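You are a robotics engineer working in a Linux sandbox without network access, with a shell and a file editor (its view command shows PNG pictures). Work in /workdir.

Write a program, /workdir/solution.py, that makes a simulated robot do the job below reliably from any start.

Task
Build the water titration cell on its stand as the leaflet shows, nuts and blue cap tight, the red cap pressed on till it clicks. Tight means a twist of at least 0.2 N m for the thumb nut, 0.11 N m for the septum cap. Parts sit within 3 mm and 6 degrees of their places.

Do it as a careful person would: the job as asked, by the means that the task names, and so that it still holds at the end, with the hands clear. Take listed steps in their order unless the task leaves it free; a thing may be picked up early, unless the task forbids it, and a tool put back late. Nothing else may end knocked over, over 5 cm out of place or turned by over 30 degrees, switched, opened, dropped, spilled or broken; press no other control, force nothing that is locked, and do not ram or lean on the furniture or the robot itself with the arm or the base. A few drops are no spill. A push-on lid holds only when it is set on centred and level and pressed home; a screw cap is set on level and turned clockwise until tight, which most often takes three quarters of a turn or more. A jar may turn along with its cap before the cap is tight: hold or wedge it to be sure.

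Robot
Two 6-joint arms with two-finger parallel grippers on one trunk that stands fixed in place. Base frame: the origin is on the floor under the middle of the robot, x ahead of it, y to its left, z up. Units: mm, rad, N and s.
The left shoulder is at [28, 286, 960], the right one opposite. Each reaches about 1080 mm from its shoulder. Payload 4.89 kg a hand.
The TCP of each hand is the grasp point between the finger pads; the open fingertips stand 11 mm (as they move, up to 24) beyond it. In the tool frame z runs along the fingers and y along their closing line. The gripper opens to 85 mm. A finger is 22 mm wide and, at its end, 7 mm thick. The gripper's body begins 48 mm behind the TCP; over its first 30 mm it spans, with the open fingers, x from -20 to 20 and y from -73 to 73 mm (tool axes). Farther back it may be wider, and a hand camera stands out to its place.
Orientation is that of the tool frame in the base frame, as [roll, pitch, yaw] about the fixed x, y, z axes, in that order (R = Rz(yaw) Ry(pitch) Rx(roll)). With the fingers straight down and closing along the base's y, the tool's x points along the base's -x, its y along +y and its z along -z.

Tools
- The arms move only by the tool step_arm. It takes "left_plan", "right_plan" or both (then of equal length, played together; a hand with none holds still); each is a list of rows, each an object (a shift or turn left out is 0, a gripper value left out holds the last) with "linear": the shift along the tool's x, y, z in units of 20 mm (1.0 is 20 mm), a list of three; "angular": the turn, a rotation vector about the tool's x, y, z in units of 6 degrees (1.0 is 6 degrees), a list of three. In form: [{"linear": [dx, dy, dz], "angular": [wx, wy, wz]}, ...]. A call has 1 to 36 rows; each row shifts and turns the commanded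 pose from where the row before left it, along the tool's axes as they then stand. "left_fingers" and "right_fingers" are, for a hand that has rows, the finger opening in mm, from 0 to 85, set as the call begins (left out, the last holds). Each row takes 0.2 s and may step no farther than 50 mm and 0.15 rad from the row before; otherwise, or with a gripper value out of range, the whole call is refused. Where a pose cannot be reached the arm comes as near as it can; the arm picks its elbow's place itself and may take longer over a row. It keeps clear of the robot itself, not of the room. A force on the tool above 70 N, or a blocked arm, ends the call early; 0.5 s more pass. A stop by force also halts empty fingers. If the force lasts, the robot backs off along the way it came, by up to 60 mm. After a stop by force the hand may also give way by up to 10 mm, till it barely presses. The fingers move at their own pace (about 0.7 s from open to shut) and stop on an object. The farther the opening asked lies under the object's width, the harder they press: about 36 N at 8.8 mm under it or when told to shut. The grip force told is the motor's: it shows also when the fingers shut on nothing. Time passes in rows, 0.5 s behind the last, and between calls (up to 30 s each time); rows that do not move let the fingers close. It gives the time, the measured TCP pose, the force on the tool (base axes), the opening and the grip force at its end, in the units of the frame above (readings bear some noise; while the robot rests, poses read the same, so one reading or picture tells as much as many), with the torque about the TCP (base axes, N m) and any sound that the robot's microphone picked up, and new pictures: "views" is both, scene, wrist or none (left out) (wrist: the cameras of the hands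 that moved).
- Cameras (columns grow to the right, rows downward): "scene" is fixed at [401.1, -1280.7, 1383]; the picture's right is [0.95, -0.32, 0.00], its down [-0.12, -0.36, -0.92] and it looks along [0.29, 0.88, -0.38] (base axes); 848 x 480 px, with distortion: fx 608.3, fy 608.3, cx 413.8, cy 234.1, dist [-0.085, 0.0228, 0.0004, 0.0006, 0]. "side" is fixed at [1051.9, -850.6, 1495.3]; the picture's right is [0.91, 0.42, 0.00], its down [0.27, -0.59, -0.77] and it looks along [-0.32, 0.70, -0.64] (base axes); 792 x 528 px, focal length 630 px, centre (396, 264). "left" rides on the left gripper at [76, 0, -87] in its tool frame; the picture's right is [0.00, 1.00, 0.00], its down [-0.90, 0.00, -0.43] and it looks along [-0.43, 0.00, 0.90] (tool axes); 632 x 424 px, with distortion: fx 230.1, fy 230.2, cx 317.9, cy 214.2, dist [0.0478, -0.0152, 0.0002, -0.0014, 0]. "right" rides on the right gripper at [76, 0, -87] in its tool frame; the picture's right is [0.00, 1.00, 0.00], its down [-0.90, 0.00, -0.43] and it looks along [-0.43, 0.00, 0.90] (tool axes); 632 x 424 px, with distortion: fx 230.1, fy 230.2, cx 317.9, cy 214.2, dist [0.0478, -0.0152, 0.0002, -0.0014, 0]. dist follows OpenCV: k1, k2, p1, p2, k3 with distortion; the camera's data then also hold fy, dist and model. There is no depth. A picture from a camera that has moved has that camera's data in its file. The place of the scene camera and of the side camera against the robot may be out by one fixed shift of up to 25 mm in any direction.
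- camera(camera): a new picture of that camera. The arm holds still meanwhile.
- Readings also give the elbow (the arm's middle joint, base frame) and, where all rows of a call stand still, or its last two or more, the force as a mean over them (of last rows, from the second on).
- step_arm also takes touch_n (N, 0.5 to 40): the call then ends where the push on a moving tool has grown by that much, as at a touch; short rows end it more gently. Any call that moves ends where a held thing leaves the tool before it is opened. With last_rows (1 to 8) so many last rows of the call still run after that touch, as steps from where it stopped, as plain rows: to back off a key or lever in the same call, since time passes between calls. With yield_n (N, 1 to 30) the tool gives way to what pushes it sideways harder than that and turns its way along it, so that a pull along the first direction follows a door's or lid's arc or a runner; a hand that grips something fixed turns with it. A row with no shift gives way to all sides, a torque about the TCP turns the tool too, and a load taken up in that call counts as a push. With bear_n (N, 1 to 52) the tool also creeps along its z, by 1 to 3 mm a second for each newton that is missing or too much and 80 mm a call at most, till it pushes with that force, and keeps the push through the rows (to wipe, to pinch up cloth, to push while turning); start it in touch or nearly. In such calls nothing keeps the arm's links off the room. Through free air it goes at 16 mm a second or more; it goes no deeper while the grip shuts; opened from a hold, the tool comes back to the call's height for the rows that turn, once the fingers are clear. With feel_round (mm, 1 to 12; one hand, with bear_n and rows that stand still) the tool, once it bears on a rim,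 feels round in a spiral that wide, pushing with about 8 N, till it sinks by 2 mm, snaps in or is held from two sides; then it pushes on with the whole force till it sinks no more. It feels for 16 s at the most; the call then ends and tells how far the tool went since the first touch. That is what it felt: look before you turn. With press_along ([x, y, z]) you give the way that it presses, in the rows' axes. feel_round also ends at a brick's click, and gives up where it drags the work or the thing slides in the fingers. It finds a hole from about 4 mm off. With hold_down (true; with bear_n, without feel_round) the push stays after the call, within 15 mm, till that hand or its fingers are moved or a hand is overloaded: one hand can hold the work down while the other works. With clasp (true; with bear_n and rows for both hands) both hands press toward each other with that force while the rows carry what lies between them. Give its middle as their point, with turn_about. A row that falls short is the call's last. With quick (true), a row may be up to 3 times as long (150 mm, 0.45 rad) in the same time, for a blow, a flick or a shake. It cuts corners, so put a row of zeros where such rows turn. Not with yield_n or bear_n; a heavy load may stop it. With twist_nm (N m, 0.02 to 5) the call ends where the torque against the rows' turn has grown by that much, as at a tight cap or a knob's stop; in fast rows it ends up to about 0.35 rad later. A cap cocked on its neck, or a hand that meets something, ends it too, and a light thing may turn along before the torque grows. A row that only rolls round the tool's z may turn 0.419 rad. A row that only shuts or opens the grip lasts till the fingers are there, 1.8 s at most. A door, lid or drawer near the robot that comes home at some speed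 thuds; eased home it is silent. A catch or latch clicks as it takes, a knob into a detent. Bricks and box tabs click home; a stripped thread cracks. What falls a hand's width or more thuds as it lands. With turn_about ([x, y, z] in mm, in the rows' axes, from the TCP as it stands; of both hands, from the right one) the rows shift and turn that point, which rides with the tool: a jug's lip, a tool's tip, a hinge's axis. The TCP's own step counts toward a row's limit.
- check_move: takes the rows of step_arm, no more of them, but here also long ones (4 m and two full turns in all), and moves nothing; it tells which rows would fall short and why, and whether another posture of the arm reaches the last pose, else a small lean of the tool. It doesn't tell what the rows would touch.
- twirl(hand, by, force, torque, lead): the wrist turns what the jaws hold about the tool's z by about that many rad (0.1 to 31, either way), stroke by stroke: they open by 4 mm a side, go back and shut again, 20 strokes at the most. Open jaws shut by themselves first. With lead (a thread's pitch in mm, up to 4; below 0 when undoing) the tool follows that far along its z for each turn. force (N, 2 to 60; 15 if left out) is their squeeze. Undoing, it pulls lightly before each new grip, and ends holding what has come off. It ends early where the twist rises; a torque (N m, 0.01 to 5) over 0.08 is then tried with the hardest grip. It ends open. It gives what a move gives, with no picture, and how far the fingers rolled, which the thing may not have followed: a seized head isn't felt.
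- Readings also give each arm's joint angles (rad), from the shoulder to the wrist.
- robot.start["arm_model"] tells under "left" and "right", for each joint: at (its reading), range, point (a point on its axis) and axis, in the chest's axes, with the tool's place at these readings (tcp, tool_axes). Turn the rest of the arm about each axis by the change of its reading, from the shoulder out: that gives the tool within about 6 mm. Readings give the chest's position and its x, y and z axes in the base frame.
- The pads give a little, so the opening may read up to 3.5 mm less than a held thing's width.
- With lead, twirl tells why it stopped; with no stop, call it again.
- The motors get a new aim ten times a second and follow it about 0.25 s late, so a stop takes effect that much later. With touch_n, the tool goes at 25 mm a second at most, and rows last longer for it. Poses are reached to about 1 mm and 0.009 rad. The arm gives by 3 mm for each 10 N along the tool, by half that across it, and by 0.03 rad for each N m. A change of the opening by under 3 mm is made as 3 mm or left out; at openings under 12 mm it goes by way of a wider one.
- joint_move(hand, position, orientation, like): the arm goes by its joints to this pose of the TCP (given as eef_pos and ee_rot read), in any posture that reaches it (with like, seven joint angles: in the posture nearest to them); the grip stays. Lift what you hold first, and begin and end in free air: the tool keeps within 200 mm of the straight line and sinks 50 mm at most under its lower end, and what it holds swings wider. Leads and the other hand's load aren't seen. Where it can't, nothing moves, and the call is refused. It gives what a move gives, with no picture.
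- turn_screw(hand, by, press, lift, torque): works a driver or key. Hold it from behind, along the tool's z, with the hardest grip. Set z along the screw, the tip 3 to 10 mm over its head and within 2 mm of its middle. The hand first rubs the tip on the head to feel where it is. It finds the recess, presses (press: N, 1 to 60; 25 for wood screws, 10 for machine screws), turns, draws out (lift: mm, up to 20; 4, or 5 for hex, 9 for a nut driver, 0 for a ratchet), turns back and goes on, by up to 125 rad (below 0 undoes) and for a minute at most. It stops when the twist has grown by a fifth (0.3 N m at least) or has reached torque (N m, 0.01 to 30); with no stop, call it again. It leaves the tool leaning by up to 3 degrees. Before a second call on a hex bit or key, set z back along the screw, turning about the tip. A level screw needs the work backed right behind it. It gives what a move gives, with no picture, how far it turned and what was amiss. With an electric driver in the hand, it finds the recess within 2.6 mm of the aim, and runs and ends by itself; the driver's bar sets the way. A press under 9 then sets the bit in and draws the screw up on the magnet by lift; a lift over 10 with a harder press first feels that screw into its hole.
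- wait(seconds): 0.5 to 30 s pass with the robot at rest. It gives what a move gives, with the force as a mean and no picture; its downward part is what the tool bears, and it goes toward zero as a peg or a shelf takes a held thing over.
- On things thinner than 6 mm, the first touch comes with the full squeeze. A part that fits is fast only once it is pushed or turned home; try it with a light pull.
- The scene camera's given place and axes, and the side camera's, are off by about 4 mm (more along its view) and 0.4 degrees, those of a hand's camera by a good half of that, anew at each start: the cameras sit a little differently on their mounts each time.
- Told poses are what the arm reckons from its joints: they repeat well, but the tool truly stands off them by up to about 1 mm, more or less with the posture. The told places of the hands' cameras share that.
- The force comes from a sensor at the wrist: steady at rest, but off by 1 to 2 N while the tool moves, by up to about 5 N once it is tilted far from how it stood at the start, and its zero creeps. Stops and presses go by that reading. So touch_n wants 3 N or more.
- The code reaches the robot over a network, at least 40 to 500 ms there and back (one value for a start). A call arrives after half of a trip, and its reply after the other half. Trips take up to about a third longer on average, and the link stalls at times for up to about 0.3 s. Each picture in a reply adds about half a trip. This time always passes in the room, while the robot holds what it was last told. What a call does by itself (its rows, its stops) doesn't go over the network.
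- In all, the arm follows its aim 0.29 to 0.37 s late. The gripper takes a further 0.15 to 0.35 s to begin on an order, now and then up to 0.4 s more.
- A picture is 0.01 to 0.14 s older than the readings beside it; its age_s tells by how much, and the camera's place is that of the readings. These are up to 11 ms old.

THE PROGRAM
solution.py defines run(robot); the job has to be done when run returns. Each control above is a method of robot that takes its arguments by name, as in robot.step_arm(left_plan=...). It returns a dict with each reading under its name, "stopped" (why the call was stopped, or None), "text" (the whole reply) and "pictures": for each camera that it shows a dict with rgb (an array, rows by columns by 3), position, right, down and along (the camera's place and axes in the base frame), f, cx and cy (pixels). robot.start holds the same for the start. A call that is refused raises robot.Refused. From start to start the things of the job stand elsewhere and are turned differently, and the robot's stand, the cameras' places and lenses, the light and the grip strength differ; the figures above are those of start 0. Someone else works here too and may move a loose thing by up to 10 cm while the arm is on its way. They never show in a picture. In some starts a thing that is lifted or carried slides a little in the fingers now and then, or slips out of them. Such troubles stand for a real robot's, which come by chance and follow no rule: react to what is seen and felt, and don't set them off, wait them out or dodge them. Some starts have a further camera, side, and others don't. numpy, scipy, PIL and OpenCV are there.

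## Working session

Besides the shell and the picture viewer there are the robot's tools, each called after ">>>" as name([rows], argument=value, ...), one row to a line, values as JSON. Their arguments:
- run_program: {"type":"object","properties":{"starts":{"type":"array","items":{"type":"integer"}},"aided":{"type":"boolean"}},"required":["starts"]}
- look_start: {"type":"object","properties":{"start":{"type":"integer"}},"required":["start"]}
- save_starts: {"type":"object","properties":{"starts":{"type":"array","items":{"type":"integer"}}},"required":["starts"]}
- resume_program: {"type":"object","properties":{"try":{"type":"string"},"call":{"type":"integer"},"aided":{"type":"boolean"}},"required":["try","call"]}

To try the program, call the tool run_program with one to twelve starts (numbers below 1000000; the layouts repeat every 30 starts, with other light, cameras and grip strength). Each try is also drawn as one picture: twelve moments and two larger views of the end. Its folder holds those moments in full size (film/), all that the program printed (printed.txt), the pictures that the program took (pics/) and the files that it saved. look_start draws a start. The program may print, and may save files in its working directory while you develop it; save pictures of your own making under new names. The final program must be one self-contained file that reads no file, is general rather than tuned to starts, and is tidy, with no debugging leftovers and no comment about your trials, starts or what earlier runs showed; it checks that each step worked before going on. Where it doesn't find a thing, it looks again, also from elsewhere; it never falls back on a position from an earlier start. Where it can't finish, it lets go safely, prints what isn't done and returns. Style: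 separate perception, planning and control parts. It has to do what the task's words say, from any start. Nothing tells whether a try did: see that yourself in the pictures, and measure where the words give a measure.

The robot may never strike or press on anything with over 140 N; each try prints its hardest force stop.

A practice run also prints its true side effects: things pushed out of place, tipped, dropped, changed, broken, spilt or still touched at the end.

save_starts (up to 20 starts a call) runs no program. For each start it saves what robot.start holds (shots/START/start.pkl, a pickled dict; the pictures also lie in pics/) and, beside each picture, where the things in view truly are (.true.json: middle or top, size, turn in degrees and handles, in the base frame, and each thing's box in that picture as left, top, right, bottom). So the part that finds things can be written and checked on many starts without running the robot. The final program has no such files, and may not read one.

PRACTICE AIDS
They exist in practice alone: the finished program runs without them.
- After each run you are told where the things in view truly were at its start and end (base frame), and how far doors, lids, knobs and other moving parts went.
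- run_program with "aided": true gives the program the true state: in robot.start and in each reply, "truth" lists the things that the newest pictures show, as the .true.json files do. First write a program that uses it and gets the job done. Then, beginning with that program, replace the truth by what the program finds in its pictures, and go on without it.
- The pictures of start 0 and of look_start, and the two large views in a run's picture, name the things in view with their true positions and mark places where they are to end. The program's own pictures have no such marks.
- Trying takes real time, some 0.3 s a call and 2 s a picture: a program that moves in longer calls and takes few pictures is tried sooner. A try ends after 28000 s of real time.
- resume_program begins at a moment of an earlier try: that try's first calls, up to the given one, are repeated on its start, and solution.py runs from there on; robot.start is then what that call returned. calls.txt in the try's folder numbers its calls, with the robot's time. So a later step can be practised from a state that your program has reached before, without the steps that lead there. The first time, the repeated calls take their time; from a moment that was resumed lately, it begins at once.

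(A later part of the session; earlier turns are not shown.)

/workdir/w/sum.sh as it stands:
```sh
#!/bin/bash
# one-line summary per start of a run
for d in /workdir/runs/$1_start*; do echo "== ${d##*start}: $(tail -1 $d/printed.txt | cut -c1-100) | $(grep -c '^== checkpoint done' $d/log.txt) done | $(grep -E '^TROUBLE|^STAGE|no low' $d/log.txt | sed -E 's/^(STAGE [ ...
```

>>> run_program(starts=[121,122,125,130,131,134,135,136,144,145,146,149], aided=true)

```text
start 121: the program ran to its end; ended at 2391 s after 1018 calls; force stops 0; side effects: none; picture: runs/029_start121/film.png
truly, at the start (base frame, mm): titration cell middle [949.0, 168.0, 780.0], turned -14.0 degrees; cell stirrer middle [931.0, -125.0, 745.0], turned -109.0 degrees; seal ring middle [872.0, 337.0, 744.0], turned 33.0 degrees; cell cover middle [675.0, 315.0, 752.0], turned 70.0 degrees; septum middle [811.0, -278.0, 771.0], turned -90.0 degrees; electrode bush middle [918.0, -325.0, 752.0], turned 48.0 degrees; bored stopper middle [721.0, -2.0, 751.0], turned -54.0 degrees; indicator electrode middle [859.0, -256.0, 794.0], turned -90.0 degrees; drain tube middle [857.0, -302.0, 788.0], turned -90.0 degrees; generator electrode middle [641.0, -254.0, 783.0], turned 136.0 degrees; drying tube middle [635.0, -128.0, 775.0], turned -141.0 degrees; thumb nut middle [717.0, -71.0, 747.0], turned 176.0 degrees; thumb nut middle [851.0, -405.0, 747.0], turned 13.0 degrees; septum cap middle [628.0, 77.0, 750.0], turned 25.0 degrees; drying tube cap middle [689.0, 68.0, 746.0], turned 124.0 degrees
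truly, at the end (base frame, mm): titration cell middle [821.0, 20.0, 806.0], turned 16.0 degrees; cell stirrer middle [817.0, 25.0, 775.0], turned -53.0 degrees; seal ring middle [821.0, 19.0, 846.0], turned 17.0 degrees; cell cover middle [820.0, 20.0, 862.0], turned -90.0 degrees; septum middle [799.0, 40.0, 875.0], turned -60.0 degrees; electrode bush middle [841.0, -1.0, 872.0], turned 61.0 degrees; bored stopper middle [799.0, 0.0, 873.0], turned 5.0 degrees; indicator electrode middle [841.0, -1.0, 867.0], turned -77.0 degrees; drain tube middle [799.0, -1.0, 858.0], turned -30.0 degrees; generator electrode middle [840.0, 40.0, 857.0], turned 152.0 degrees; drying tube middle [840.0, 40.0, 917.0], turned -126.0 degrees; thumb nut middle [850.0, 92.0, 868.0], turned -161.0 degrees; thumb nut middle [850.0, -52.0, 868.0], turned 75.0 degrees; septum cap middle [800.0, 40.0, 876.0], turned 67.0 degrees; drying tube cap middle [840.0, 40.0, 951.0], turned 124.0 degrees
finished

start 122: the program ran to its end; ended at 1787 s after 837 calls; force stops 0; side effects: none; picture: runs/029_start122/film.png
truly, at the start (base frame, mm): titration cell middle [907.0, 165.0, 780.0], turned -128.0 degrees; cell stirrer middle [612.0, 85.0, 745.0], turned -175.0 degrees; seal ring middle [898.0, 346.0, 744.0], turned -1.0 degrees; cell cover middle [700.0, 281.0, 752.0], turned 119.0 degrees; septum middle [866.0, -381.0, 771.0], turned -74.0 degrees; electrode bush middle [618.0, -7.0, 752.0], turned 53.0 degrees; bored stopper middle [702.0, 11.0, 751.0], turned 163.0 degrees; indicator electrode middle [905.0, -346.0, 794.0], turned -74.0 degrees; drain tube middle [917.0, -391.0, 788.0], turned -74.0 degrees; generator electrode middle [710.0, -242.0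, 783.0], turned 137.0 degrees; drying tube middle [733.0, -337.0, 775.0], turned 98.0 degrees; thumb nut middle [683.0, -56.0, 747.0], turned -10.0 degrees; thumb nut middle [703.0, -135.0, 747.0], turned 140.0 degrees; septum cap middle [625.0, -139.0, 750.0], turned -55.0 degrees; drying tube cap middle [660.0, -205.0, 746.0], turned 167.0 degrees; electrode holder middle [876.0, -330.0, 755.0], turned -74.0 degrees
truly, at the end (base frame, mm): titration cell middle [820.0, -31.0, 806.0], turned -143.0 degrees; cell stirrer middle [819.0, -29.0, 775.0], turned 96.0 degrees; seal ring middle [820.0, -31.0, 846.0], turned -34.0 degrees; cell cover middle [820.0, -31.0, 862.0], turned -90.0 degrees; septum middle [800.0, -10.0, 875.0], turned -60.0 degrees; electrode bush middle [841.0, -51.0, 872.0], turned 37.0 degrees; bored stopper middle [800.0, -51.0, 873.0], turned -150.0 degrees; indicator electrode middle [842.0, -51.0, 867.0], turned -60.0 degrees; drain tube middle [800.0, -50.0, 858.0], turned 3.0 degrees; generator electrode middle [841.0, -10.0, 857.0], turned 107.0 degrees; drying tube middle [841.0, -10.0, 917.0], turned 113.0 degrees; thumb nut middle [850.0, -102.0, 868.0], turned 30.0 degrees; thumb nut middle [850.0, 42.0, 868.0], turned 177.0 degrees; septum cap middle [800.0, -10.0, 876.0], turned -15.0 degrees; drying tube cap middle [841.0, -10.0, 951.0], turned 167.0 degrees
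finished

start 125: the program ran to its end; ended at 2445 s after 1139 calls; force stops 0; side effects: none; picture: runs/029_start125/film.png
truly, at the start (base frame, mm): titration cell middle [929.0, 79.0, 780.0], turned 132.0 degrees; cell stirrer middle [741.0, -157.0, 745.0], turned -50.0 degrees; seal ring middle [905.0, 262.0, 744.0], turned 78.0 degrees; cell cover middle [669.0, 313.0, 752.0], turned -129.0 degrees; septum middle [817.0, -339.0, 771.0], turned -83.0 degrees; electrode bush middle [587.0, -66.0, 752.0], turned -138.0 degrees; bored stopper middle [646.0, -244.0, 751.0], turned -178.0 degrees; indicator electrode middle [862.0, -310.0, 794.0], turned -83.0 degrees; drain tube middle [866.0, -356.0, 788.0], turned -83.0 degrees; generator electrode middle [869.0, -445.0, 783.0], turned -80.0 degrees; drying tube middle [638.0, -386.0, 775.0], turned -134.0 degrees; thumb nut middle [929.0, -201.0, 747.0], turned -106.0 degrees; thumb nut middle [1043.0, -274.0, 747.0], turned 83.0 degrees; septum cap middle [667.0, -21.0, 750.0], turned -143.0 degrees; drying tube cap middle [690.0, -242.0, 746.0], turned 146.0 degrees; electrode holder middle [835.0, -291.0, 755.0], turned -83.0 degrees
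truly, at the end (base frame, mm): titration cell middle [821.0, -29.0, 806.0], turned 117.0 degrees; cell stirrer middle [814.0, -18.0, 775.0], turned -140.0 degrees; seal ring middle [820.0, -30.0, 846.0], turned 48.0 degrees; cell cover middle [820.0, -29.0, 862.0], turned -90.0 degrees; septum middle [799.0, -9.0, 875.0], turned -60.0 degrees; electrode bush middle [841.0, -50.0, 872.0], turned -137.0 degrees; bored stopper middle [799.0, -50.0, 873.0], turned -84.0 degrees; indicator electrode middle [824.0, -64.0, 883.0], turned -61.0 degrees; drain tube middle [799.0, -50.0, 858.0], turned -22.0 degrees; generator electrode middle [869.0, -445.0, 783.0], turned -80.0 degrees; drying tube middle [638.0, -386.0, 775.0], turned -134.0 degrees; thumb nut middle [850.0, -102.0, 868.0], turned -60.0 degrees; thumb nut middle [850.0, 42.0, 868.0], turned 120.0 degrees; septum cap middle [800.0, -9.0, 876.0], turned -113.0 degrees; drying tube cap middle [690.0, -242.0, 746.0], turned 146.0 degrees; leaflet middle [1139.0, 3.0, 873.0], turned -85.0 degrees
gave up: the indicator is not where it was

start 130: the program ran to its end; ended at 1591 s after 721 calls; force stops 0; side effects: none; picture: runs/029_start130/film.png
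truly, at the start (base frame, mm): titration cell middle [792.0, 223.0, 780.0], turned -87.0 degrees; cell stirrer middle [560.0, -155.0, 745.0], turned 44.0 degrees; seal ring middle [818.0, 359.0, 744.0], turned 8.0 degrees; cell cover middle [622.0, 171.0, 752.0], turned -117.0 degrees; septum middle [840.0, -371.0, 771.0], turned -81.0 degrees; electrode bush middle [631.0, -139.0, 752.0], turned 172.0 degrees; bored stopper middle [656.0, -233.0, 751.0], turned 114.0 degrees; indicator electrode middle [884.0, -340.0, 794.0], turned -81.0 degrees; drain tube middle [890.0, -386.0, 788.0], turned -81.0 degrees; generator electrode middle [717.0, -204.0, 783.0], turned 124.0 degrees; drying tube middle [635.0, -369.0, 775.0], turned -147.0 degrees; thumb nut middle [849.0, -175.0, 747.0], turned 117.0 degrees; thumb nut middle [616.0, -88.0, 747.0], turned -17.0 degrees; septum cap middle [552.0, -10.0, 750.0], turned -34.0 degrees; drying tube cap middle [575.0, -297.0, 746.0], turned 87.0 degrees; electrode holder middle [856.0, -321.0, 755.0], turned -81.0 degrees
truly, at the end (base frame, mm): titration cell middle [770.0, -30.0, 806.0], turned -102.0 degrees; cell stirrer middle [764.0, -32.0, 775.0], turned -71.0 degrees; seal ring middle [770.0, -30.0, 846.0], turned -22.0 degrees; cell cover middle [771.0, -30.0, 862.0], turned -90.0 degrees; septum middle [750.0, -10.0, 875.0], turned -65.0 degrees; electrode bush middle [791.0, -50.0, 872.0], turned 174.0 degrees; bored stopper middle [750.0, -50.0, 873.0], turned -175.0 degrees; indicator electrode middle [791.0, -50.0, 867.0], turned -65.0 degrees; drain tube middle [750.0, -50.0, 858.0], turned 37.0 degrees; generator electrode middle [791.0, -10.0, 857.0], turned 168.0 degrees; drying tube middle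 [791.0, -10.0, 917.0], turned -117.0 degrees; thumb nut middle [800.0, 42.0, 868.0], turned 169.0 degrees; thumb nut middle [800.0, -102.0, 868.0], turned 23.0 degrees; septum cap middle [750.0, -9.0, 876.0], turned -21.0 degrees; drying tube cap middle [791.0, -10.0, 951.0], turned 91.0 degrees
finished

start 131: the program ran to its end; ended at 1804 s after 874 calls; force stops 0; side effects: none; picture: runs/029_start131/film.png
truly, at the start (base frame, mm): titration cell middle [830.0, 157.0, 780.0], turned -58.0 degrees; cell stirrer middle [548.0, 13.0, 745.0], turned -160.0 degrees; seal ring middle [714.0, 418.0, 744.0], turned 125.0 degrees; cell cover middle [634.0, 244.0, 752.0], turned -179.0 degrees; septum middle [719.0, -294.0, 771.0], turned -86.0 degrees; electrode bush middle [827.0, -305.0, 752.0], turned 43.0 degrees; bored stopper middle [567.0, -26.0, 751.0], turned -56.0 degrees; indicator electrode middle [765.0, -268.0, 794.0], turned -86.0 degrees; drain tube middle [767.0, -315.0, 788.0], turned -86.0 degrees; generator electrode middle [645.0, -209.0, 783.0], turned -10.0 degrees; drying tube middle [550.0, -266.0, 775.0], turned -68.0 degrees; thumb nut middle [609.0, -390.0, 747.0], turned 141.0 degrees; thumb nut middle [859.0, 4.0, 747.0], turned 41.0 degrees; septum cap middle [690.0, -116.0, 750.0], turned 67.0 degrees; drying tube cap middle [646.0, -304.0, 746.0], turned -23.0 degrees; electrode holder middle [740.0, -247.0, 755.0], turned -86.0 degrees
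truly, at the end (base frame, mm): titration cell middle [720.0, 20.0, 806.0], turned -74.0 degrees; cell stirrer middle [721.0, 22.0, 775.0], turned 93.0 degrees; seal ring middle [720.0, 20.0, 846.0], turned 94.0 degrees; cell cover middle [720.0, 20.0, 862.0], turned -90.0 degrees; septum middle [699.0, 41.0, 875.0], turned -61.0 degrees; electrode bush middle [741.0, 0.0, 872.0], turned 60.0 degrees; bored stopper middle [699.0, 0.0, 873.0], turned -12.0 degrees; indicator electrode middle [741.0, -1.0, 867.0], turned -71.0 degrees; drain tube middle [699.0, 0.0, 858.0], turned -31.0 degrees; generator electrode middle [740.0, 40.0, 857.0], turned 34.0 degrees; drying tube middle [741.0, 40.0, 917.0], turned -39.0 degrees; thumb nut middle [750.0, 92.0, 868.0], turned -149.0 degrees; thumb nut middle [750.0, -52.0, 868.0], turned 30.0 degrees; septum cap middle [699.0, 41.0, 876.0], turned 52.0 degrees; drying tube cap middle [741.0, 40.0, 951.0], turned 7.0 degrees
finished

start 134: the program ran to its end; ended at 2505 s after 1030 calls; force stops 0; side effects: none; picture: runs/029_start134/film.png
truly, at the start (base frame, mm): titration cell middle [881.0, 219.0, 780.0], turned 169.0 degrees; cell stirrer middle [638.0, -68.0, 745.0], turned 21.0 degrees; seal ring middle [822.0, 374.0, 744.0], turned 97.0 degrees; cell cover middle [635.0, 264.0, 752.0], turned 75.0 degrees; septum middle [864.0, -286.0, 771.0], turned -90.0 degrees; electrode bush middle [656.0, -264.0, 752.0], turned 178.0 degrees; bored stopper middle [862.0, -356.0, 751.0], turned -90.0 degrees; indicator electrode middle [912.0, -263.0, 794.0], turned -90.0 degrees; drain tube middle [911.0, -309.0, 788.0], turned -90.0 degrees; generator electrode middle [790.0, -157.0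, 783.0], turned 47.0 degrees; drying tube middle [683.0, -344.0, 775.0], turned 139.0 degrees; thumb nut middle [873.0, -29.0, 747.0], turned 84.0 degrees; thumb nut middle [920.0, 4.0, 747.0], turned 22.0 degrees; septum cap middle [902.0, 72.0, 750.0], turned -171.0 degrees; drying tube cap middle [594.0, -78.0, 746.0], turned -23.0 degrees
truly, at the end (base frame, mm): titration cell middle [770.0, 21.0, 806.0], turned 154.0 degrees; cell stirrer middle [769.0, 22.0, 775.0], turned -90.0 degrees; seal ring middle [770.0, 20.0, 846.0], turned 66.0 degrees; cell cover middle [770.0, 20.0, 862.0], turned -90.0 degrees; septum middle [749.0, 41.0, 875.0], turned -60.0 degrees; electrode bush middle [790.0, 0.0, 872.0], turned -168.0 degrees; bored stopper middle [749.0, 0.0, 873.0], turned 76.0 degrees; indicator electrode middle [772.0, -15.0, 882.0], turned -49.0 degrees; drain tube middle [749.0, 0.0, 858.0], turned -27.0 degrees; generator electrode middle [790.0, -157.0, 783.0], turned 47.0 degrees; drying tube middle [683.0, -344.0, 775.0], turned 139.0 degrees; thumb nut middle [800.0, -52.0, 868.0], turned -7.0 degrees; thumb nut middle [800.0, 92.0, 868.0], turned 91.0 degrees; septum cap middle [749.0, 41.0, 876.0], turned -98.0 degrees; drying tube cap middle [594.0, -78.0, 746.0], turned -23.0 degrees; solvent bottle middle [1120.0, 520.0, 850.0], turned -78.0 degrees
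gave up: there is no way to grip the indicator

start 135: the program ran to its end; ended at 1519 s after 616 calls; force stops 0; side effects: none; picture: runs/029_start135/film.png
truly, at the start (base frame, mm): titration cell middle [821.0, 154.0, 780.0], turned -89.0 degrees; cell stirrer middle [894.0, -50.0, 745.0], turned 50.0 degrees; seal ring middle [871.0, 285.0, 744.0], turned -88.0 degrees; cell cover middle [653.0, 297.0, 752.0], turned 71.0 degrees; septum middle [763.0, -307.0, 771.0], turned -103.0 degrees; electrode bush middle [800.0, -411.0, 752.0], turned -114.0 degrees; bored stopper middle [896.0, -324.0, 751.0], turned 138.0 degrees; indicator electrode middle [815.0, -295.0, 794.0], turned -103.0 degrees; drain tube middle [803.0, -340.0, 788.0], turned -103.0 degrees; generator electrode middle [732.0, -493.0, 783.0], turned -49.0 degrees; drying tube middle [683.0, -361.0, 775.0], turned -75.0 degrees; thumb nut middle [656.0, -222.0, 747.0], turned -143.0 degrees; thumb nut middle [604.0, 101.0, 747.0], turned -138.0 degrees; septum cap middle [625.0, -10.0, 750.0], turned -145.0 degrees; drying tube cap middle [554.0, -325.0, 746.0], turned -99.0 degrees; electrode holder middle [797.0, -268.0, 755.0], turned -103.0 degrees
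truly, at the end (base frame, mm): titration cell middle [770.0, -29.0, 806.0], turned -177.0 degrees; cell stirrer middle [786.0, -33.0, 775.0], turned 73.0 degrees; seal ring middle [770.0, -29.0, 846.0], turned -118.0 degrees; cell cover middle [769.0, -30.0, 862.0], turned -90.0 degrees; septum middle [749.0, -10.0, 875.0], turned -90.0 degrees; electrode bush middle [790.0, -51.0, 872.0], turned -68.0 degrees; bored stopper middle [749.0, -51.0, 873.0], turned -150.0 degrees; indicator electrode middle [791.0, -51.0, 867.0], turned -88.0 degrees; drain tube middle [749.0, -51.0, 858.0], turned -44.0 degrees; generator electrode middle [790.0, -10.0, 857.0], turned 10.0 degrees; drying tube middle [790.0, -10.0, 917.0], turned -61.0 degrees; thumb nut middle [800.0, 42.0, 868.0], turned -83.0 degrees; thumb nut middle [800.0, -102.0, 868.0], turned -107.0 degrees; septum cap middle [749.0, -10.0, 876.0], turned -113.0 degrees; drying tube cap middle [790.0, -10.0, 951.0], turned -88.0 degrees
finished

start 136: the program ran to its end; ended at 1601 s after 677 calls; force stops 0; side effects: none; picture: runs/029_start136/film.png
truly, at the start (base frame, mm): titration cell middle [845.0, 133.0, 780.0], turned -167.0 degrees; cell stirrer middle [518.0, 86.0, 745.0], turned -121.0 degrees; seal ring middle [774.0, 302.0, 744.0], turned 172.0 degrees; cell cover middle [595.0, 301.0, 752.0], turned -101.0 degrees; septum middle [720.0, -255.0, 771.0], turned -84.0 degrees; electrode bush middle [672.0, -325.0, 752.0], turned -127.0 degrees; bored stopper middle [870.0, -107.0, 751.0], turned 142.0 degrees; indicator electrode middle [766.0, -227.0, 794.0], turned -84.0 degrees; drain tube middle [769.0, -274.0, 788.0], turned -84.0 degrees; generator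 electrode middle [839.0, -216.0, 783.0], turned -56.0 degrees; drying tube middle [532.0, -41.0, 775.0], turned -56.0 degrees; thumb nut middle [841.0, -2.0, 747.0], turned -9.0 degrees; thumb nut middle [517.0, -173.0, 747.0], turned 89.0 degrees; septum cap middle [550.0, -110.0, 750.0], turned 102.0 degrees; drying tube cap middle [851.0, -62.0, 746.0], turned 116.0 degrees; electrode holder middle [739.0, -207.0, 755.0], turned -84.0 degrees
truly, at the end (base frame, mm): titration cell middle [720.0, 20.0, 806.0], turned 177.0 degrees; cell stirrer middle [735.0, 22.0, 775.0], turned 100.0 degrees; seal ring middle [720.0, 20.0, 846.0], turned 142.0 degrees; cell cover middle [720.0, 20.0, 862.0], turned -90.0 degrees; septum middle [700.0, 41.0, 875.0], turned -60.0 degrees; electrode bush middle [741.0, 0.0, 872.0], turned -114.0 degrees; bored stopper middle [700.0, 0.0, 873.0], turned -157.0 degrees; indicator electrode middle [741.0, 0.0, 867.0], turned -69.0 degrees; drain tube middle [700.0, 0.0, 858.0], turned -23.0 degrees; generator electrode middle [741.0, 41.0, 857.0], turned -10.0 degrees; drying tube middle [741.0, 40.0, 917.0], turned -55.0 degrees; thumb nut middle [750.0, -52.0, 868.0], turned 145.0 degrees; thumb nut middle [750.0, 92.0, 868.0], turned 146.0 degrees; septum cap middle [700.0, 41.0, 876.0], turned 132.0 degrees; drying tube cap middle [741.0, 40.0, 951.0], turned 116.0 degrees
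finished

start 144: the program ran to its end; ended at 1918 s after 758 calls; force stops 0; side effects: none; picture: runs/029_start144/film.png
truly, at the start (base frame, mm): titration cell middle [898.0, 175.0, 780.0], turned 98.0 degrees; cell stirrer middle [750.0, -275.0, 745.0], turned 92.0 degrees; seal ring middle [824.0, 355.0, 744.0], turned 1.0 degrees; cell cover middle [646.0, 277.0, 752.0], turned 124.0 degrees; septum middle [816.0, -291.0, 771.0], turned -90.0 degrees; electrode bush middle [931.0, -359.0, 752.0], turned 137.0 degrees; bored stopper middle [848.0, -121.0, 751.0], turned -129.0 degrees; indicator electrode middle [864.0, -268.0, 794.0], turned -90.0 degrees; drain tube middle [863.0, -314.0, 788.0], turned -90.0 degrees; generator electrode middle [657.0, 96.0, 783.0], turned 18.0 degrees; drying tube middle [771.0, -228.0, 775.0], turned 14.0 degrees; thumb nut middle [711.0, -106.0, 747.0], turned -133.0 degrees; thumb nut middle [757.0, -167.0, 747.0], turned -115.0 degrees; septum cap middle [649.0, -75.0, 750.0], turned -163.0 degrees; drying tube cap middle [690.0, -154.0, 746.0], turned 93.0 degrees; electrode holder middle [840.0, -245.0, 755.0], turned -90.0 degrees
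truly, at the end (base frame, mm): titration cell middle [820.0, 20.0, 806.0], turned 82.0 degrees; cell stirrer middle [803.0, 21.0, 775.0], turned -86.0 degrees; seal ring middle [820.0, 20.0, 846.0], turned -15.0 degrees; cell cover middle [820.0, 19.0, 862.0], turned -90.0 degrees; septum middle [800.0, 40.0, 875.0], turned -55.0 degrees; electrode bush middle [841.0, 0.0, 872.0], turned 152.0 degrees; bored stopper middle [800.0, -1.0, 873.0], turned -117.0 degrees; indicator electrode middle [841.0, 0.0, 867.0], turned -59.0 degrees; drain tube middle [800.0, 0.0, 858.0], turned -30.0 degrees; generator electrode middle [841.0, 40.0, 857.0], turned 8.0 degrees; drying tube middle [841.0, 39.0, 917.0], turned 30.0 degrees; thumb nut middle [850.0, -52.0, 868.0], turned -119.0 degrees; thumb nut middle [850.0, 92.0, 868.0], turned -70.0 degrees; septum cap middle [800.0, 40.0, 876.0], turned -102.0 degrees; drying tube cap middle [841.0, 39.0, 951.0], turned 108.0 degrees
finished

start 145: the program ran to its end; ended at 2372 s after 1039 calls; force stops 0; side effects: none; picture: runs/029_start145/film.png
truly, at the start (base frame, mm): titration cell middle [749.0, -438.0, 780.0], turned -85.0 degrees; cell stirrer middle [548.0, -642.0, 745.0], turned -168.0 degrees; seal ring middle [973.0, -405.0, 744.0], turned -41.0 degrees; cell cover middle [622.0, -269.0, 752.0], turned 159.0 degrees; septum middle [351.0, -634.0, 771.0], turned -147.0 degrees; electrode bush middle [321.0, -773.0, 752.0], turned 65.0 degrees; bored stopper middle [432.0, -469.0, 751.0], turned -94.0 degrees; indicator electrode middle [397.0, -661.0, 794.0], turned -147.0 degrees; drain tube middle [357.0, -685.0, 788.0], turned -147.0 degrees; generator electrode middle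 [416.0, -410.0, 783.0], turned -21.0 degrees; drying tube middle [497.0, -439.0, 775.0], turned -102.0 degrees; thumb nut middle [597.0, -688.0, 747.0], turned -49.0 degrees; thumb nut middle [618.0, -632.0, 747.0], turned -81.0 degrees; septum cap middle [231.0, -580.0, 750.0], turned 13.0 degrees; drying tube cap middle [261.0, -706.0, 746.0], turned 15.0 degrees; beaker middle [418.0, -1096.0, 787.0], turned -115.0 degrees
truly, at the end (base frame, mm): titration cell middle [594.0, -495.0, 806.0], turned -85.0 degrees; cell stirrer middle [585.0, -486.0, 775.0], turned -135.0 degrees; seal ring middle [595.0, -495.0, 846.0], turned -70.0 degrees; cell cover middle [594.0, -494.0, 862.0], turned -135.0 degrees; septum middle [594.0, -465.0, 875.0], turned -101.0 degrees; electrode bush middle [595.0, -523.0, 872.0], turned 109.0 degrees; bored stopper middle [566.0, -495.0, 873.0], turned -35.0 degrees; indicator electrode middle [594.0, -523.0, 867.0], turned -113.0 degrees; drain tube middle [565.0, -494.0, 858.0], turned -75.0 degrees; generator electrode middle [623.0, -494.0, 857.0], turned -7.0 degrees; drying tube middle [623.0, -494.0, 917.0], turned -102.0 degrees; thumb nut middle [666.0, -465.0, 868.0], turned 8.0 degrees; thumb nut middle [564.0, -567.0, 868.0], turned -67.0 degrees; septum cap middle [594.0, -465.0, 876.0], turned 117.0 degrees; drying tube cap middle [623.0, -494.0, 951.0], turned 75.0 degrees; electrode holder middle [403.0, -629.0, 755.0], turned -147.0 degrees
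finished

start 146: the program ran to its end; ended at 2516 s after 1194 calls; force stops 0; side effects: none; picture: runs/029_start146/film.png
truly, at the start (base frame, mm): titration cell middle [824.0, 259.0, 780.0], turned 29.0 degrees; cell stirrer middle [544.0, 141.0, 745.0], turned -140.0 degrees; seal ring middle [802.0, 483.0, 744.0], turned -15.0 degrees; cell cover middle [579.0, 401.0, 752.0], turned -60.0 degrees; septum middle [640.0, -185.0, 771.0], turned -56.0 degrees; electrode bush middle [637.0, 15.0, 752.0], turned 9.0 degrees; bored stopper middle [484.0, 101.0, 751.0], turned 38.0 degrees; indicator electrode middle [667.0, -139.0, 794.0], turned -56.0 degrees; drain tube middle [691.0, -178.0, 788.0], turned -56.0 degrees; generator electrode middle [526.0, -293.0, 783.0], turned -125.0 degrees; drying tube middle [866.0, -37.0, 775.0], turned -107.0 degrees; thumb nut middle [714.0, -305.0, 747.0], turned -119.0 degrees; thumb nut middle [544.0, 21.0, 747.0], turned 43.0 degrees; septum cap middle [583.0, 72.0, 750.0], turned -159.0 degrees; drying tube cap middle [598.0, 196.0, 746.0], turned 40.0 degrees; electrode holder middle [634.0, -133.0, 755.0], turned -56.0 degrees
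truly, at the end (base frame, mm): titration cell middle [720.0, 120.0, 806.0], turned 13.0 degrees; cell stirrer middle [714.0, 116.0, 775.0], turned 122.0 degrees; seal ring middle [719.0, 120.0, 846.0], turned -30.0 degrees; cell cover middle [719.0, 120.0, 862.0], turned -90.0 degrees; septum middle [699.0, 141.0, 875.0], turned -42.0 degrees; electrode bush middle [740.0, 99.0, 872.0], turned 28.0 degrees; bored stopper middle [699.0, 100.0, 873.0], turned 65.0 degrees; indicator electrode middle [741.0, 100.0, 867.0], turned -44.0 degrees; drain tube middle [699.0, 100.0, 858.0], turned 78.0 degrees; generator electrode middle [740.0, 141.0, 857.0], turned -124.0 degrees; drying tube middle [740.0, 141.0, 917.0], turned -107.0 degrees; thumb nut middle [750.0, 192.0, 868.0], turned -34.0 degrees; thumb nut middle [750.0, 48.0, 868.0], turned 91.0 degrees; septum cap middle [699.0, 141.0, 876.0], turned -114.0 degrees; drying tube cap middle [740.0, 141.0, 951.0], turned 40.0 degrees
finished

start 149: the program ran to its end; ended at 1679 s after 695 calls; force stops 0; side effects: none; picture: runs/029_start149/film.png
truly, at the start (base frame, mm): titration cell middle [952.0, 155.0, 780.0], turned 16.0 degrees; cell stirrer middle [630.0, -174.0, 745.0], turned 100.0 degrees; seal ring middle [892.0, 357.0, 744.0], turned 168.0 degrees; cell cover middle [695.0, 274.0, 752.0], turned 98.0 degrees; septum middle [811.0, -379.0, 771.0], turned -94.0 degrees; electrode bush middle [644.0, -239.0, 752.0], turned 102.0 degrees; bored stopper middle [688.0, -389.0, 751.0], turned 116.0 degrees; indicator electrode middle [861.0, -359.0, 794.0], turned -94.0 degrees; drain tube middle [856.0, -406.0, 788.0], turned -94.0 degrees; generator electrode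 middle [908.0, -469.0, 783.0], turned 85.0 degrees; drying tube middle [725.0, -70.0, 775.0], turned -28.0 degrees; thumb nut middle [847.0, 68.0, 747.0], turned -173.0 degrees; thumb nut middle [936.0, -327.0, 747.0], turned 133.0 degrees; septum cap middle [613.0, -420.0, 750.0], turned -141.0 degrees; drying tube cap middle [647.0, -92.0, 746.0], turned 85.0 degrees; electrode holder middle [838.0, -335.0, 755.0], turned -94.0 degrees
truly, at the end (base frame, mm): titration cell middle [820.0, -81.0, 806.0], turned -1.0 degrees; cell stirrer middle [832.0, -72.0, 775.0], turned 125.0 degrees; seal ring middle [819.0, -80.0, 846.0], turned 153.0 degrees; cell cover middle [819.0, -80.0, 862.0], turned -90.0 degrees; septum middle [799.0, -59.0, 875.0], turned -79.0 degrees; electrode bush middle [840.0, -100.0, 872.0], turned 120.0 degrees; bored stopper middle [799.0, -100.0, 873.0], turned -151.0 degrees; indicator electrode middle [840.0, -100.0, 867.0], turned -75.0 degrees; drain tube middle [799.0, -100.0, 858.0], turned -19.0 degrees; generator electrode middle [839.0, -59.0, 857.0], turned 145.0 degrees; drying tube middle [839.0, -59.0, 917.0], turned 16.0 degrees; thumb nut middle [850.0, -152.0, 868.0], turned -116.0 degrees; thumb nut middle [850.0, -8.0, 868.0], turned -149.0 degrees; septum cap middle [799.0, -59.0, 876.0], turned -71.0 degrees; drying tube cap middle [839.0, -59.0, 951.0], turned 87.0 degrees
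finished
```

```bash
cd /workdir/w && ./sum.sh 029 900; for s in 125 134; do echo "=== $s"; awk '/^PLAN indicator/{f=1} f' ../runs/029_start$s/log.txt | grep -v "locate\|shot" | head -50 | cut -c1-190; done
```

```text
== 121: finished | 15 done | 
== 122: finished | 15 done | 
== 125: gave up: the indicator is not where it was | 11 done | !indicator is not home;!indicator is not where it was;!indicator cannot be found;!there is no way to grip indicator;!there is no way to grip indicator;STAGE drag indicator right;!indicator is not where it was;STAGE drag indicator right;!indicator is not where it was;!final indicator is not where it was;
== 130: finished | 15 done | 
== 131: finished | 15 done | STAGE bush right;!bush is turned another way than it seemed;
== 134: gave up: there is no way to grip the indicator | 11 done | !indicator is not home;!indicator is not where it was;!there is no way to grip indicator;!indicator cannot be found;!indicator cannot be found;!there is no way to grip indicator;!there is no way to grip indicator;!final there is no way to grip indicator;
== 135: finished | 15 done | 
== 136: finished | 15 done | 
== 144: finished | 15 done | 
== 145: finished | 15 done | 
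== 146: finished | 15 done | !bush is not where it was;!drain is not home;!drain is not where it was;STAGE drag drain left;!drain is not home;!drain is not where it was;!drain does not go in;STAGE drain left;
== 149: finished | 15 done | 
=== 125
PLAN indicator right 2.7 tilt [7, 8] hold [-4.41  0.   98.27] 24
   #808 1638s r [ 857.9 -310.8  891.6] off [ 0.3 -0.4 -1. ] F [ 0.1  0.3 -0.7] T [-0.08 -0.04 -0.05] w 24.1 0.1 {'fingers': 24.0}  
   seen indicator [ 0.57 -1.08 -0.08] 0.48
   #810 1640s r [ 856.7 -310.6  891.7] off [-0.8 -0.2  0.1] F [ 0.4  0.6 -0.9] T [-0.1   0.02 -0.04] w 24.1 0.0 {'touch_n': 6}  
   #811 1643s r [ 857.1 -310.3  846.8] off [-0.4  0.1  0.5] F [0.2 0.1 0.1] T [-0.01 -0.01 -0.03] w 24.1 0.1 {'touch_n': 4}  
   #812 1644s r [ 857.4 -310.1  841.7] off [-0.1  0.3 -0.1] F [ 0.4  0.5 -0.3] T [-0.06  0.02 -0.03] w 24.1 0.2 {'touch_n': 3}  
   #813 1646s r [ 857.4 -310.2  841.8] off [-0.1  0.2 -0. ] F [ 0.3  0.5 -0.1] T [-0.09  0.01 -0.03] w 14.0 44.4 {'fingers': 0.0}  
   #814 1648s r [ 857.  -310.   886.7] off [-0.5  0.4 -0.1] F [ 0.2  0.5 -0.9] T [-0.07  0.02 -0.04] w 14.0 43.6   
   #815 1654s r [837.3 -50.7 995.2] off [ 0.6  1.1 -0.5] F [ 0.5  0.8 -0.7] T [-0.13  0.03 -0.04] w 13.7 44.2   
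   mark [-0.85  0.62] -0.95 0.78
   mark [0.24 0.66] -0.95 0.77
   rim [-3.7  3.9] 40 107
   rim [ 0.2 -0.1] 49 107
   TRUE indicator [-0.2 -3.8 -2.4] tilt 1
   #817 1656s r [838.6 -55.2 995.3] off [-0.1 -0.6  0.1] F [ 0.1  0.4 -0.3] T [-0.06 -0.01 -0.03] w 13.7 44.0 {'touch_n': 6}  
   #818 1657s r [838.6 -55.1 985.7] off [-0.1 -0.5  0. ] F [ 0.3  0.6 -0.7] T [-0.09  0.01 -0.02] w 13.7 43.8 {'touch_n': 4}  
   #819 1659s r [838.5 -55.2 984.3] off [-0.2 -0.6 74.5] F [0.  0.8 0.1] T [-0.11 -0.06 -0.02] w 13.7 43.4 {'touch_n': 4} stopped in row 3 (right hand): touch 
   LEFT indicator 70.5 of 68
   AIM indicator right yaw -165 vision [0.07 0.51] final [-0.19  0.03] force [-0.47  0.05  0.83]
   #820 1660s r [838.6 -55.2 995.7] off [ 0.1  0.  -0.1] F [ 0.3  0.4 -0.6] T [-0.07  0.03 -0.03] w 13.7 43.4   
   mark [-0.71  0.45] -0.61 0.78
   mark [0.37 0.52] -0.61 0.67
   rim [-6.8  1.4] 42 94
   rim [ 0.5 -0.4] 43 94
   TRUE indicator [ 2.2 -5.3  0.1] tilt 1
   #822 1662s r [841.1 -56.3 995.6] off [ 0.4 -0.3 -0.1] F [0.  0.4 0.1] T [-0.06 -0.02 -0.02] w 13.7 44.1 {'touch_n': 6}  
   #823 1663s r [841.1 -56.2 988.1] off [ 0.4 -0.2 -0.4] F [0.3 0.9 0.4] T [-0.14  0.03 -0.02] w 13.7 43.9 {'touch_n': 4}  
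   #824 1664s r [840.  -55.9 988.2] off [-0.1  0.2 -0.6] F [0.1 0.1 0.2] T [-0.02 -0.01 -0.02] w 13.7 43.7 {'touch_n': 6}  
   #825 1665s r [841.2 -56.  988.5] off [ 0.5  0.5 -0.4] F [0.2 0.8 0.1] T [-0.12  0.   -0.02] w 13.7 43.7 {'touch_n': 6}  
   #826 1667s r [840.8 -56.  984.1] off [ 0.1  0.5 71.3] F [ 0.1 -0.1  1.3] T [-0.01  0.07 -0.02] w 13.7 43.4 {'touch_n': 4} stopped in row 5 (right hand): touch 
   #827 1668s r [840.6 -56.1 984.1] off [-0.2 -0.1 71.7] F [0.2 0.2 0.2] T [-0.02  0.   -0.02] w 13.7 44.0 {'touch_n': 4} stopped in row 3 (right hand): touch 
   LEFT indicator 67.7 of 68
   AIM indicator right yaw -165 vision [ 0.01 -0.01] final [-0.59 -0.48] force [-0.08 -0.18  0.75]
   #828 1670s r [840.7 -56.3 997.6] off [ 0.1 -0.2 -0.8] F [0.2 0.3 0.2] T [-0.03  0.06 -0.03] w 13.7 43.7   
   mark [-0.53  0.2 ] -0.54 0.8
   mark [0.56 0.56] -0.54 0.59
   rim [-7.6 -0.9] 55 104
   rim [-0.4  0.8] 30 104
   TRUE indicator [ 5.2 -4.9  0.3] tilt 7
   #830 1672s r [840.9 -54.8 998. ] off [-1.8 -1.7  0.4] F [0.3 0.8 0.9] T [-0.11  0.   -0.01] w 13.7 44.3 {'touch_n': 6}  
   #831 1673s r [841.  -54.8 997.9] off [-3.4 -3.   0.4] F [0.5 0.5 0.2] T [-0.08  0.03 -0.02] w 13.7 44.3 {'touch_n': 6}  
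   #832 1674s r [840.7 -54.8 987.6] off [-3.7 -3.   0. ] F [-0.2  0.5  0.3] T [-0.08 -0.06  0.  ] w 13.7 43.7 {'touch_n': 4}  
   #833 1675s r [840.9 -54.7 987.6] off [-5.6 -4.3 -0.2] F [-0.3  0.2  0.5] T [-0.05 -0.08 -0.02] w 13.7 44.1 {'touch_n': 6}  
   #834 1676s r [839.9 -54.5 988. ] off [-8.4 -5.3 -0.1] F [0.3 0.5 0.2] T [-0.07  0.   -0.01] w 13.7 43.6 {'touch_n': 6}  
   #835 1680s r [843.5 -54.1 957.8] off [-4.8 -4.9 45.7] F [0.1 0.2 2.6] T [-0.06  0.01 -0.01] w 13.7 43.8 {'touch_n': 4} stopped in row 15 (right hand): touch 
   #836 1681s r [843.6 -54.2 957.8] off [ 0.1 -0.1 45.8] F [0.2 0.5 1.5] T [-0.07  0.01 -0.02] w 13.7 44.1 {'touch_n': 4} stopped in row 3 (right hand): touch 
   LEFT indicator 41.8 of 68
   #837 1699s r [840.  -58.2 944.8] off [ -3.6  -4.  -13. ] F [1.9 0.6 7.7] T [-0.34  0.06  0.1 ] w 13.7 43.6 {'feel_round': 5, 'bear_n': 14, 'press_along': [-0.07, 0.01, 1.0]}  ['the right 
   LEFT after feeling 28.8
   AIM indicator right yaw -161 vision [0.69 1.44] final [ 0.03 -3.23] force [1.76 0.36 7.51]
=== 134
PLAN indicator right 1.7 tilt [2, 0] hold [ 0.    0.   97.51] 24
   #707 1700s r [ 912.  -263.9  892.4] off [-0.5 -0.3  0.6] F [ 0.4  0.4 -0.3] T [-0.13  0.09 -0.02] w 24.1 0.0 {'fingers': 24.0}  
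   seen indicator [-0.42  0.06 -0.01] 0.5
   #709 1704s r [ 912.5 -263.7  844.6] off [ 0.5  0.2 -1. ] F [ 0.4 -0.1  0.2] T [0.01 0.06 0.  ] w 24.1 0.1 {'touch_n': 4}  
   #710 1705s r [ 912.6 -263.4  846. ] off [ 0.6  0.6 -0.5] F [-0.1 -0.2  0.2] T [ 0.02 -0.01 -0.01] w 24.1 0.1 {'touch_n': 6}  
   #711 1707s r [ 912.7 -263.5  841.1] off [ 0.7  0.5 -0.9] F [0.8 0.4 0.2] T [-0.07  0.12  0.  ] w 24.1 0.0 {'touch_n': 3}  
   #712 1709s r [ 912.7 -263.5  841.1] off [ 0.7  0.5 -0.9] F [0.8 0.4 0.2] T [-0.04  0.1   0.  ] w 14.0 36.6 {'fingers': 0.0}  
   #713 1712s r [ 912.2 -262.9  886.1] off [ 0.2  1.1 -0.9] F [-0.1  1.  -0.8] T [-0.17  0.02 -0.01] w 14.0 37.2   
   #714 1717s r [791.7  -0.3 996.2] off [ 0.7 -0.   1.1] F [ 0.   0.7 -0.5] T [-0.08  0.    0.01] w 14.0 36.9   
   mark [-0.45 -0.32] -0.34 0.78
   mark [ 0.13 -0.03] -0.34 0.72
   rim [-4.   3.9] 46 99
   rim [-0.1 -0.4] 38 99
   TRUE indicator [ 0.  -2.7  0.4] tilt 2
   #716 1719s r [792.5  -4.7 996.4] off [-0.5 -0.6  0.2] F [0.2 0.5 0. ] T [-0.07  0.03  0.  ] w 14.0 36.8 {'touch_n': 6}  
   #717 1720s r [793.1  -3.8 996.3] off [-0.7 -0.2  0.3] F [ 0.   0.3 -0.2] T [-0.06  0.01  0.  ] w 14.0 36.8 {'touch_n': 6}  
   #718 1722s r [793.2  -3.9 984.9] off [-0.6 -0.3  0.1] F [-0.3  0.2  0.5] T [-0.04 -0.05  0.01] w 14.0 36.8 {'touch_n': 4}  
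   #719 1724s r [792.9  -4.1 981.7] off [-0.9 -0.5 72.7] F [0.2 0.2 0. ] T [-0.03  0.01  0.  ] w 14.0 36.3 {'touch_n': 4} stopped in row 4 (right hand): touch 
   #720 1725s r [792.8  -4.1 981.7] off [-0.1  0.  72.6] F [0.2 0.1 0.3] T [-0.02  0.01  0.  ] w 14.0 36.7 {'touch_n': 4} stopped in row 3 (right hand): touch 
   LEFT indicator 68.6 of 68
   AIM indicator right yaw -165 vision [ 0.33 -0.38] final [-0.21 -0.17] force [ 0.2  -0.58  0.76]
   #721 1727s r [793.5  -3.7 994.6] off [ 0.7  0.4 -0.5] F [ 0.5  0.4 -1. ] T [-0.05  0.13 -0.02] w 14.0 36.8   
   mark [-0.4  -0.22] -0.2 0.78
   mark [-0.21  0.11] -0.2 0.6
   rim [-5.9  1.1] 43 92
   rim [-0.7 -1. ] 28 92
   TRUE indicator [ 2.6 -3.7  0.3] tilt 1
   #723 1729s r [794.1  -5.3 995.2] off [-1.  -0.3  0.6] F [ 0.8  1.1 -0.4] T [-0.17  0.14 -0.01] w 14.0 37.1 {'touch_n': 6}  
   #724 1730s r [794.2  -5.5 994.5] off [-2.3 -0.8  0.5] F [ 1.3  1.6 -0.7] T [-0.22  0.21  0.  ] w 14.0 36.8 {'touch_n': 6}  
   #725 1732s r [794.4  -5.5 985.1] off [-2.1 -0.8 -0. ] F [ 0.6  0.6 -0.5] T [-0.09  0.09  0.01] w 14.0 36.6 {'touch_n': 4}  
   #726 1733s r [795.3  -5.1 985.3] off [-2.4 -0.9 -0.2] F [0.8 1.  0.2] T [-0.14  0.11  0.  ] w 14.0 37.0 {'touch_n': 6}  
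   #727 1735s r [794.9  -5.7 981.5] off [-2.8 -1.5 71.7] F [0.7 1.1 1.3] T [-0.16  0.13  0.02] w 14.0 36.3 {'touch_n': 4} stopped in row 5 (right hand): touch 
   #728 1736s r [794.8  -5.7 981.5] off [-0.1  0.  71.9] F [0.9 0.9 1.3] T [-0.11  0.07  0.01] w 14.0 37.0 {'touch_n': 4} stopped in row 3 (right hand): touch 
   LEFT indicator 67.9 of 68
   AIM indicator right yaw -165 vision [ 0.77 -0.61] final [ 0.23 -1.14] force [0.41 0.49 2.25]
   #729 1738s r [788.5  -8.6 995.1] off [ 1.1 -0.2 -0.5] F [ 0.4  0.5 -1. ] T [-0.07  0.07 -0.01] w 14.0 36.7   
   mark [-0.25 -0.03] -0.26 0.78
   mark [-0.24 -0.51] -0.26 0.51
   rim [-10.   -1.2] 17 95
   rim [-2.2  2. ] 32 95
   TRUE indicator [ 6.  -3.2 -0.2] tilt 6
   #731 1740s r [788.5  -7.  995.1] off [-9.  -6.4  0. ] F [ 0.9  0.9 -0.4] T [-0.13  0.14  0.  ] w 14.0 36.5 {'touch_n': 6}  
   #732 1741s r [788.4  -7.1 995. ] off [-18.3 -13.1   1.2] F [ 0.8  0.7 -0.2] T [-0.12  0.11  0.  ] w 14.0 36.5 {'touch_n': 6}  
   #733 1742s r [790.2  -7.2 984.8] off [-16.5 -13.2   1. ] F [1.  0.6 0.1] T [-0.1   0.14  0.02] w 14.0 36.6 {'touch_n': 4}  
   #734 1744s r [790.2  -7.1 984.8] off [-23.9 -19.8   3. ] F [1.2 0.5 0.2] T [-0.07  0.17  0.  ] w 14.0 36.7 {'touch_n': 6}  
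   #735 1745s r [789.5  -6.3 984.5] off [-31.8 -25.5   5.8] F [ 0.8  0.5 -0.2] T [-0.08  0.12  0.  ] w 14.0 36.7 {'touch_n': 6}  
   #736 1748s r [799.3  -4.2 956.3] off [-22.  -23.4  53.1] F [ 1.2  1.  -0.5] T [-0.13  0.18 -0.01] w 14.0 36.3 {'touch_n': 4} stopped in row 15 (right hand): touch 
   #737 1750s r [798.9  -4.7 953.5] off [-0.4 -0.5 44.5] F [0.4 0.8 0.1] T [-0.13  0.06  0.  ] w 14.0 37.1 {'touch_n': 4} stopped in row 4 (right hand): touch 
   #738 1751s r [798.7  -4.7 953.4] off [-0.2  0.  44.4] F [0.3 0.9 0.6] T [-0.15  0.09  0.02] w 14.0 36.9 {'touch_n': 4} stopped in row 3 (right hand): touch 
   LEFT indicator 40.4 of 68
```

```bash
cd /workdir/w && cat t43.py; for s in 121 122 125 130 131 134 135 136 144 145 146 149; do echo "== $s"; awk '/^PLAN indicator/{f=1} /^PLAN generator/{f=0} f' ../runs/029_start$s/log.txt | grep -E "rim|TRUE|LEFT|PLAN|shot" | head -8 | tr -s ' ' | tr '\n' ';' | cut -c1-260; echo; done
```

```text
from off import *
import off
off.log=lambda *a: print(*a,end=' ') if 'rim' in a[0] or 'mark' in a[0] else None
ims=[]
for a in sys.argv[1:]:
    run,ns=a.split(':'); D={d['n']:d for d in shots(run)}
    for n in ns.split(','):
        d=D[int(n)]; v=view_of(d); sc=Scene()
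        for t,(k,T,f,ih) in zip(sc.things.__func__(type('S',(),dict(stand=sc.stand,leaflet=sc.leaflet,holder=sc.holder,parts=sc.parts))) or (sc.stand,sc.leaflet,sc.holder,*sc.parts),d['things']): t.pose,t.fitted,t.in_hand=T,f,ih
        p=next(t for t in sc.parts if t.in_hand is not None); st=next(s for s in STEPS if s.kind==p.kind); p.pose=d['tool']@p.in_hand
        place=find_place(sc,st,v); T,place=find_tip_and_bore(p.shape,p.pose,place,st.entry,v)
        print(); host=sc[st.host]; H=place@inverse(sc.place_of(st))@host.pose
        c=(apply(place,UP*(st.entry+8)),20)
        ims+= [draw(v,[],9,c),draw(v,[(p.shape,T),(host.shape,H)],9,c,others=[(p.shape,T)])]
sheet(ims,4,'a.png')
== 121
PLAN indicator right 2.7 tilt [9, 8] hold [-4.41 0. 98.27] 24; shot 36; shot 37; rim [1.6 0.3] 44 114; rim [ 0. -0.7] 51 114; TRUE indicator [-0.8 -0. 0.4] tilt 0; LEFT indicator 1.0 of 68;

== 122
PLAN indicator right 2.7 tilt [8, 8] hold [-4.41 0. 98.27] 24; shot 36; shot 37; rim [-0.4 0.6] 32 128; rim [ 0. -0.4] 55 128; TRUE indicator [-1.4 -0.5 -0.3] tilt 0; LEFT indicator 0.4 of 68;

== 125
PLAN indicator right 2.7 tilt [7, 8] hold [-4.41 0. 98.27] 24; shot 36; shot 37; rim [-3.7 3.9] 40 107; rim [ 0.2 -0.1] 49 107; TRUE indicator [-0.2 -3.8 -2.4] tilt 1; LEFT indicator 70.5 of 68; shot 38;

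== 130
PLAN indicator right 1.6 tilt [1, 0] hold [ 0. 0. 97.51] 24; shot 36; shot 37; rim [-0.7 0.3] 76 92; rim [ 0. -0.4] 34 92; TRUE indicator [ 0.7 0.6 -0.3] tilt 1; LEFT indicator 0.5 of 68;

== 131
PLAN indicator right 1.7 tilt [3, 0] hold [ 0. 0. 97.51] 24; shot 46; shot 47; rim [2.2 0.9] 66 80; rim [ 0.5 -0.6] 20 80; TRUE indicator [ 0.2 -1.4 -0.1] tilt 2; LEFT indicator 0.8 of 68;

== 134
PLAN indicator right 1.7 tilt [2, 0] hold [ 0. 0. 97.51] 24; shot 36; shot 37; rim [-4. 3.9] 46 99; rim [-0.1 -0.4] 38 99; TRUE indicator [ 0. -2.7 0.4] tilt 2; LEFT indicator 68.6 of 68; shot 38;

== 135
PLAN indicator right 1.6 tilt [1, 0] hold [ 0. 0. 97.51] 24; shot 36; shot 37; rim [-0.2 1.2] 68 79; rim [-0.4 -0.1] 27 79; TRUE indicator [-0.3 -0.6 -0.4] tilt 1; LEFT indicator 0.7 of 68;

== 136
PLAN indicator right 1.7 tilt [1, 0] hold [ 0. 0. 97.51] 24; shot 36; shot 37; rim [-1. -0.3] 69 88; rim [-0.3 -0.1] 27 88; TRUE indicator [ 0.2 -0.2 0.4] tilt 1; LEFT indicator 0.6 of 68;

== 144
PLAN indicator right 2.7 tilt [8, 8] hold [-4.41 0. 98.27] 24; shot 36; shot 37; rim [ 0.4 -1. ] 67 97; rim [ 0.5 -0.4] 43 97; TRUE indicator [-0.5 -0.2 -0.1] tilt 1; LEFT indicator 4.4 of 68; LEFT after feeling 0.6;

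== 145
PLAN indicator right 1.7 tilt [2, 0] hold [ 0. 0. 97.51] 24; shot 36; shot 37; rim [-2.6 -0.6] 48 85; rim [-0.9 0. ] 28 85; TRUE indicator [-1.1 0.5 -0.4] tilt 1; LEFT indicator 15.8 of 68; LEFT after feeling 0.3;

== 146
PLAN indicator left 1.7 tilt [2, 0] hold [ 0. 0. 97.51] 24; shot 102; shot 103; rim [ 3.4 -0.3] 62 92; rim [0.5 0.3] 22 92; TRUE indicator [1.4 0.3 0.2] tilt 2; LEFT indicator 0.5 of 68;

== 149
PLAN indicator right 1.7 tilt [1, 0] hold [ 0. 0. 97.51] 24; shot 37; shot 38; rim [-0.7 -1.2] 46 108; rim [-0.7 -0.7] 35 108; TRUE indicator [-0.1 1.4 0.3] tilt 0; LEFT indicator 0.5 of 68;
```

```bash
cd /workdir/w && python3 t43.py 029_start125:37,38 029_start134:37,38 029_start121:37 029_start145:37
```

```text
   mark [-0.87  0.59] -1.0 0.78    mark [0.19 0.63] -1.0 0.77    rim [-3.7  3.9] 40 107    rim [ 0.2 -0.3] 50 107 
   mark [-0.71  0.45] -0.61 0.78    mark [0.37 0.52] -0.61 0.67    rim [-6.8  1.4] 42 94    rim [ 0.5 -0.4] 43 94 
   mark [-0.47 -0.34] -0.36 0.78    mark [ 0.13 -0.04] -0.36 0.72    rim [-4.   3.9] 46 99    rim [-0.1 -0.4] 38 99 
   mark [-0.4  -0.22] -0.2 0.78    mark [-0.3   0.04] -0.2 0.59    rim [-5.9  1.1] 43 92    rim [-0.7 -1. ] 28 92 
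   mark [-0.31  0.07] -0.28 0.77    mark [-0.36 -0.34] -0.28 0.71    rim [1.6 0.3] 44 114    rim [ 0.  -0.7] 51 114 
   mark [-0.16  0.34] 0.03 0.86    mark [0.37 0.05] 0.03 0.68    rim [-2.6 -0.6] 48 85    rim [-0.9  0. ] 28 85 
```

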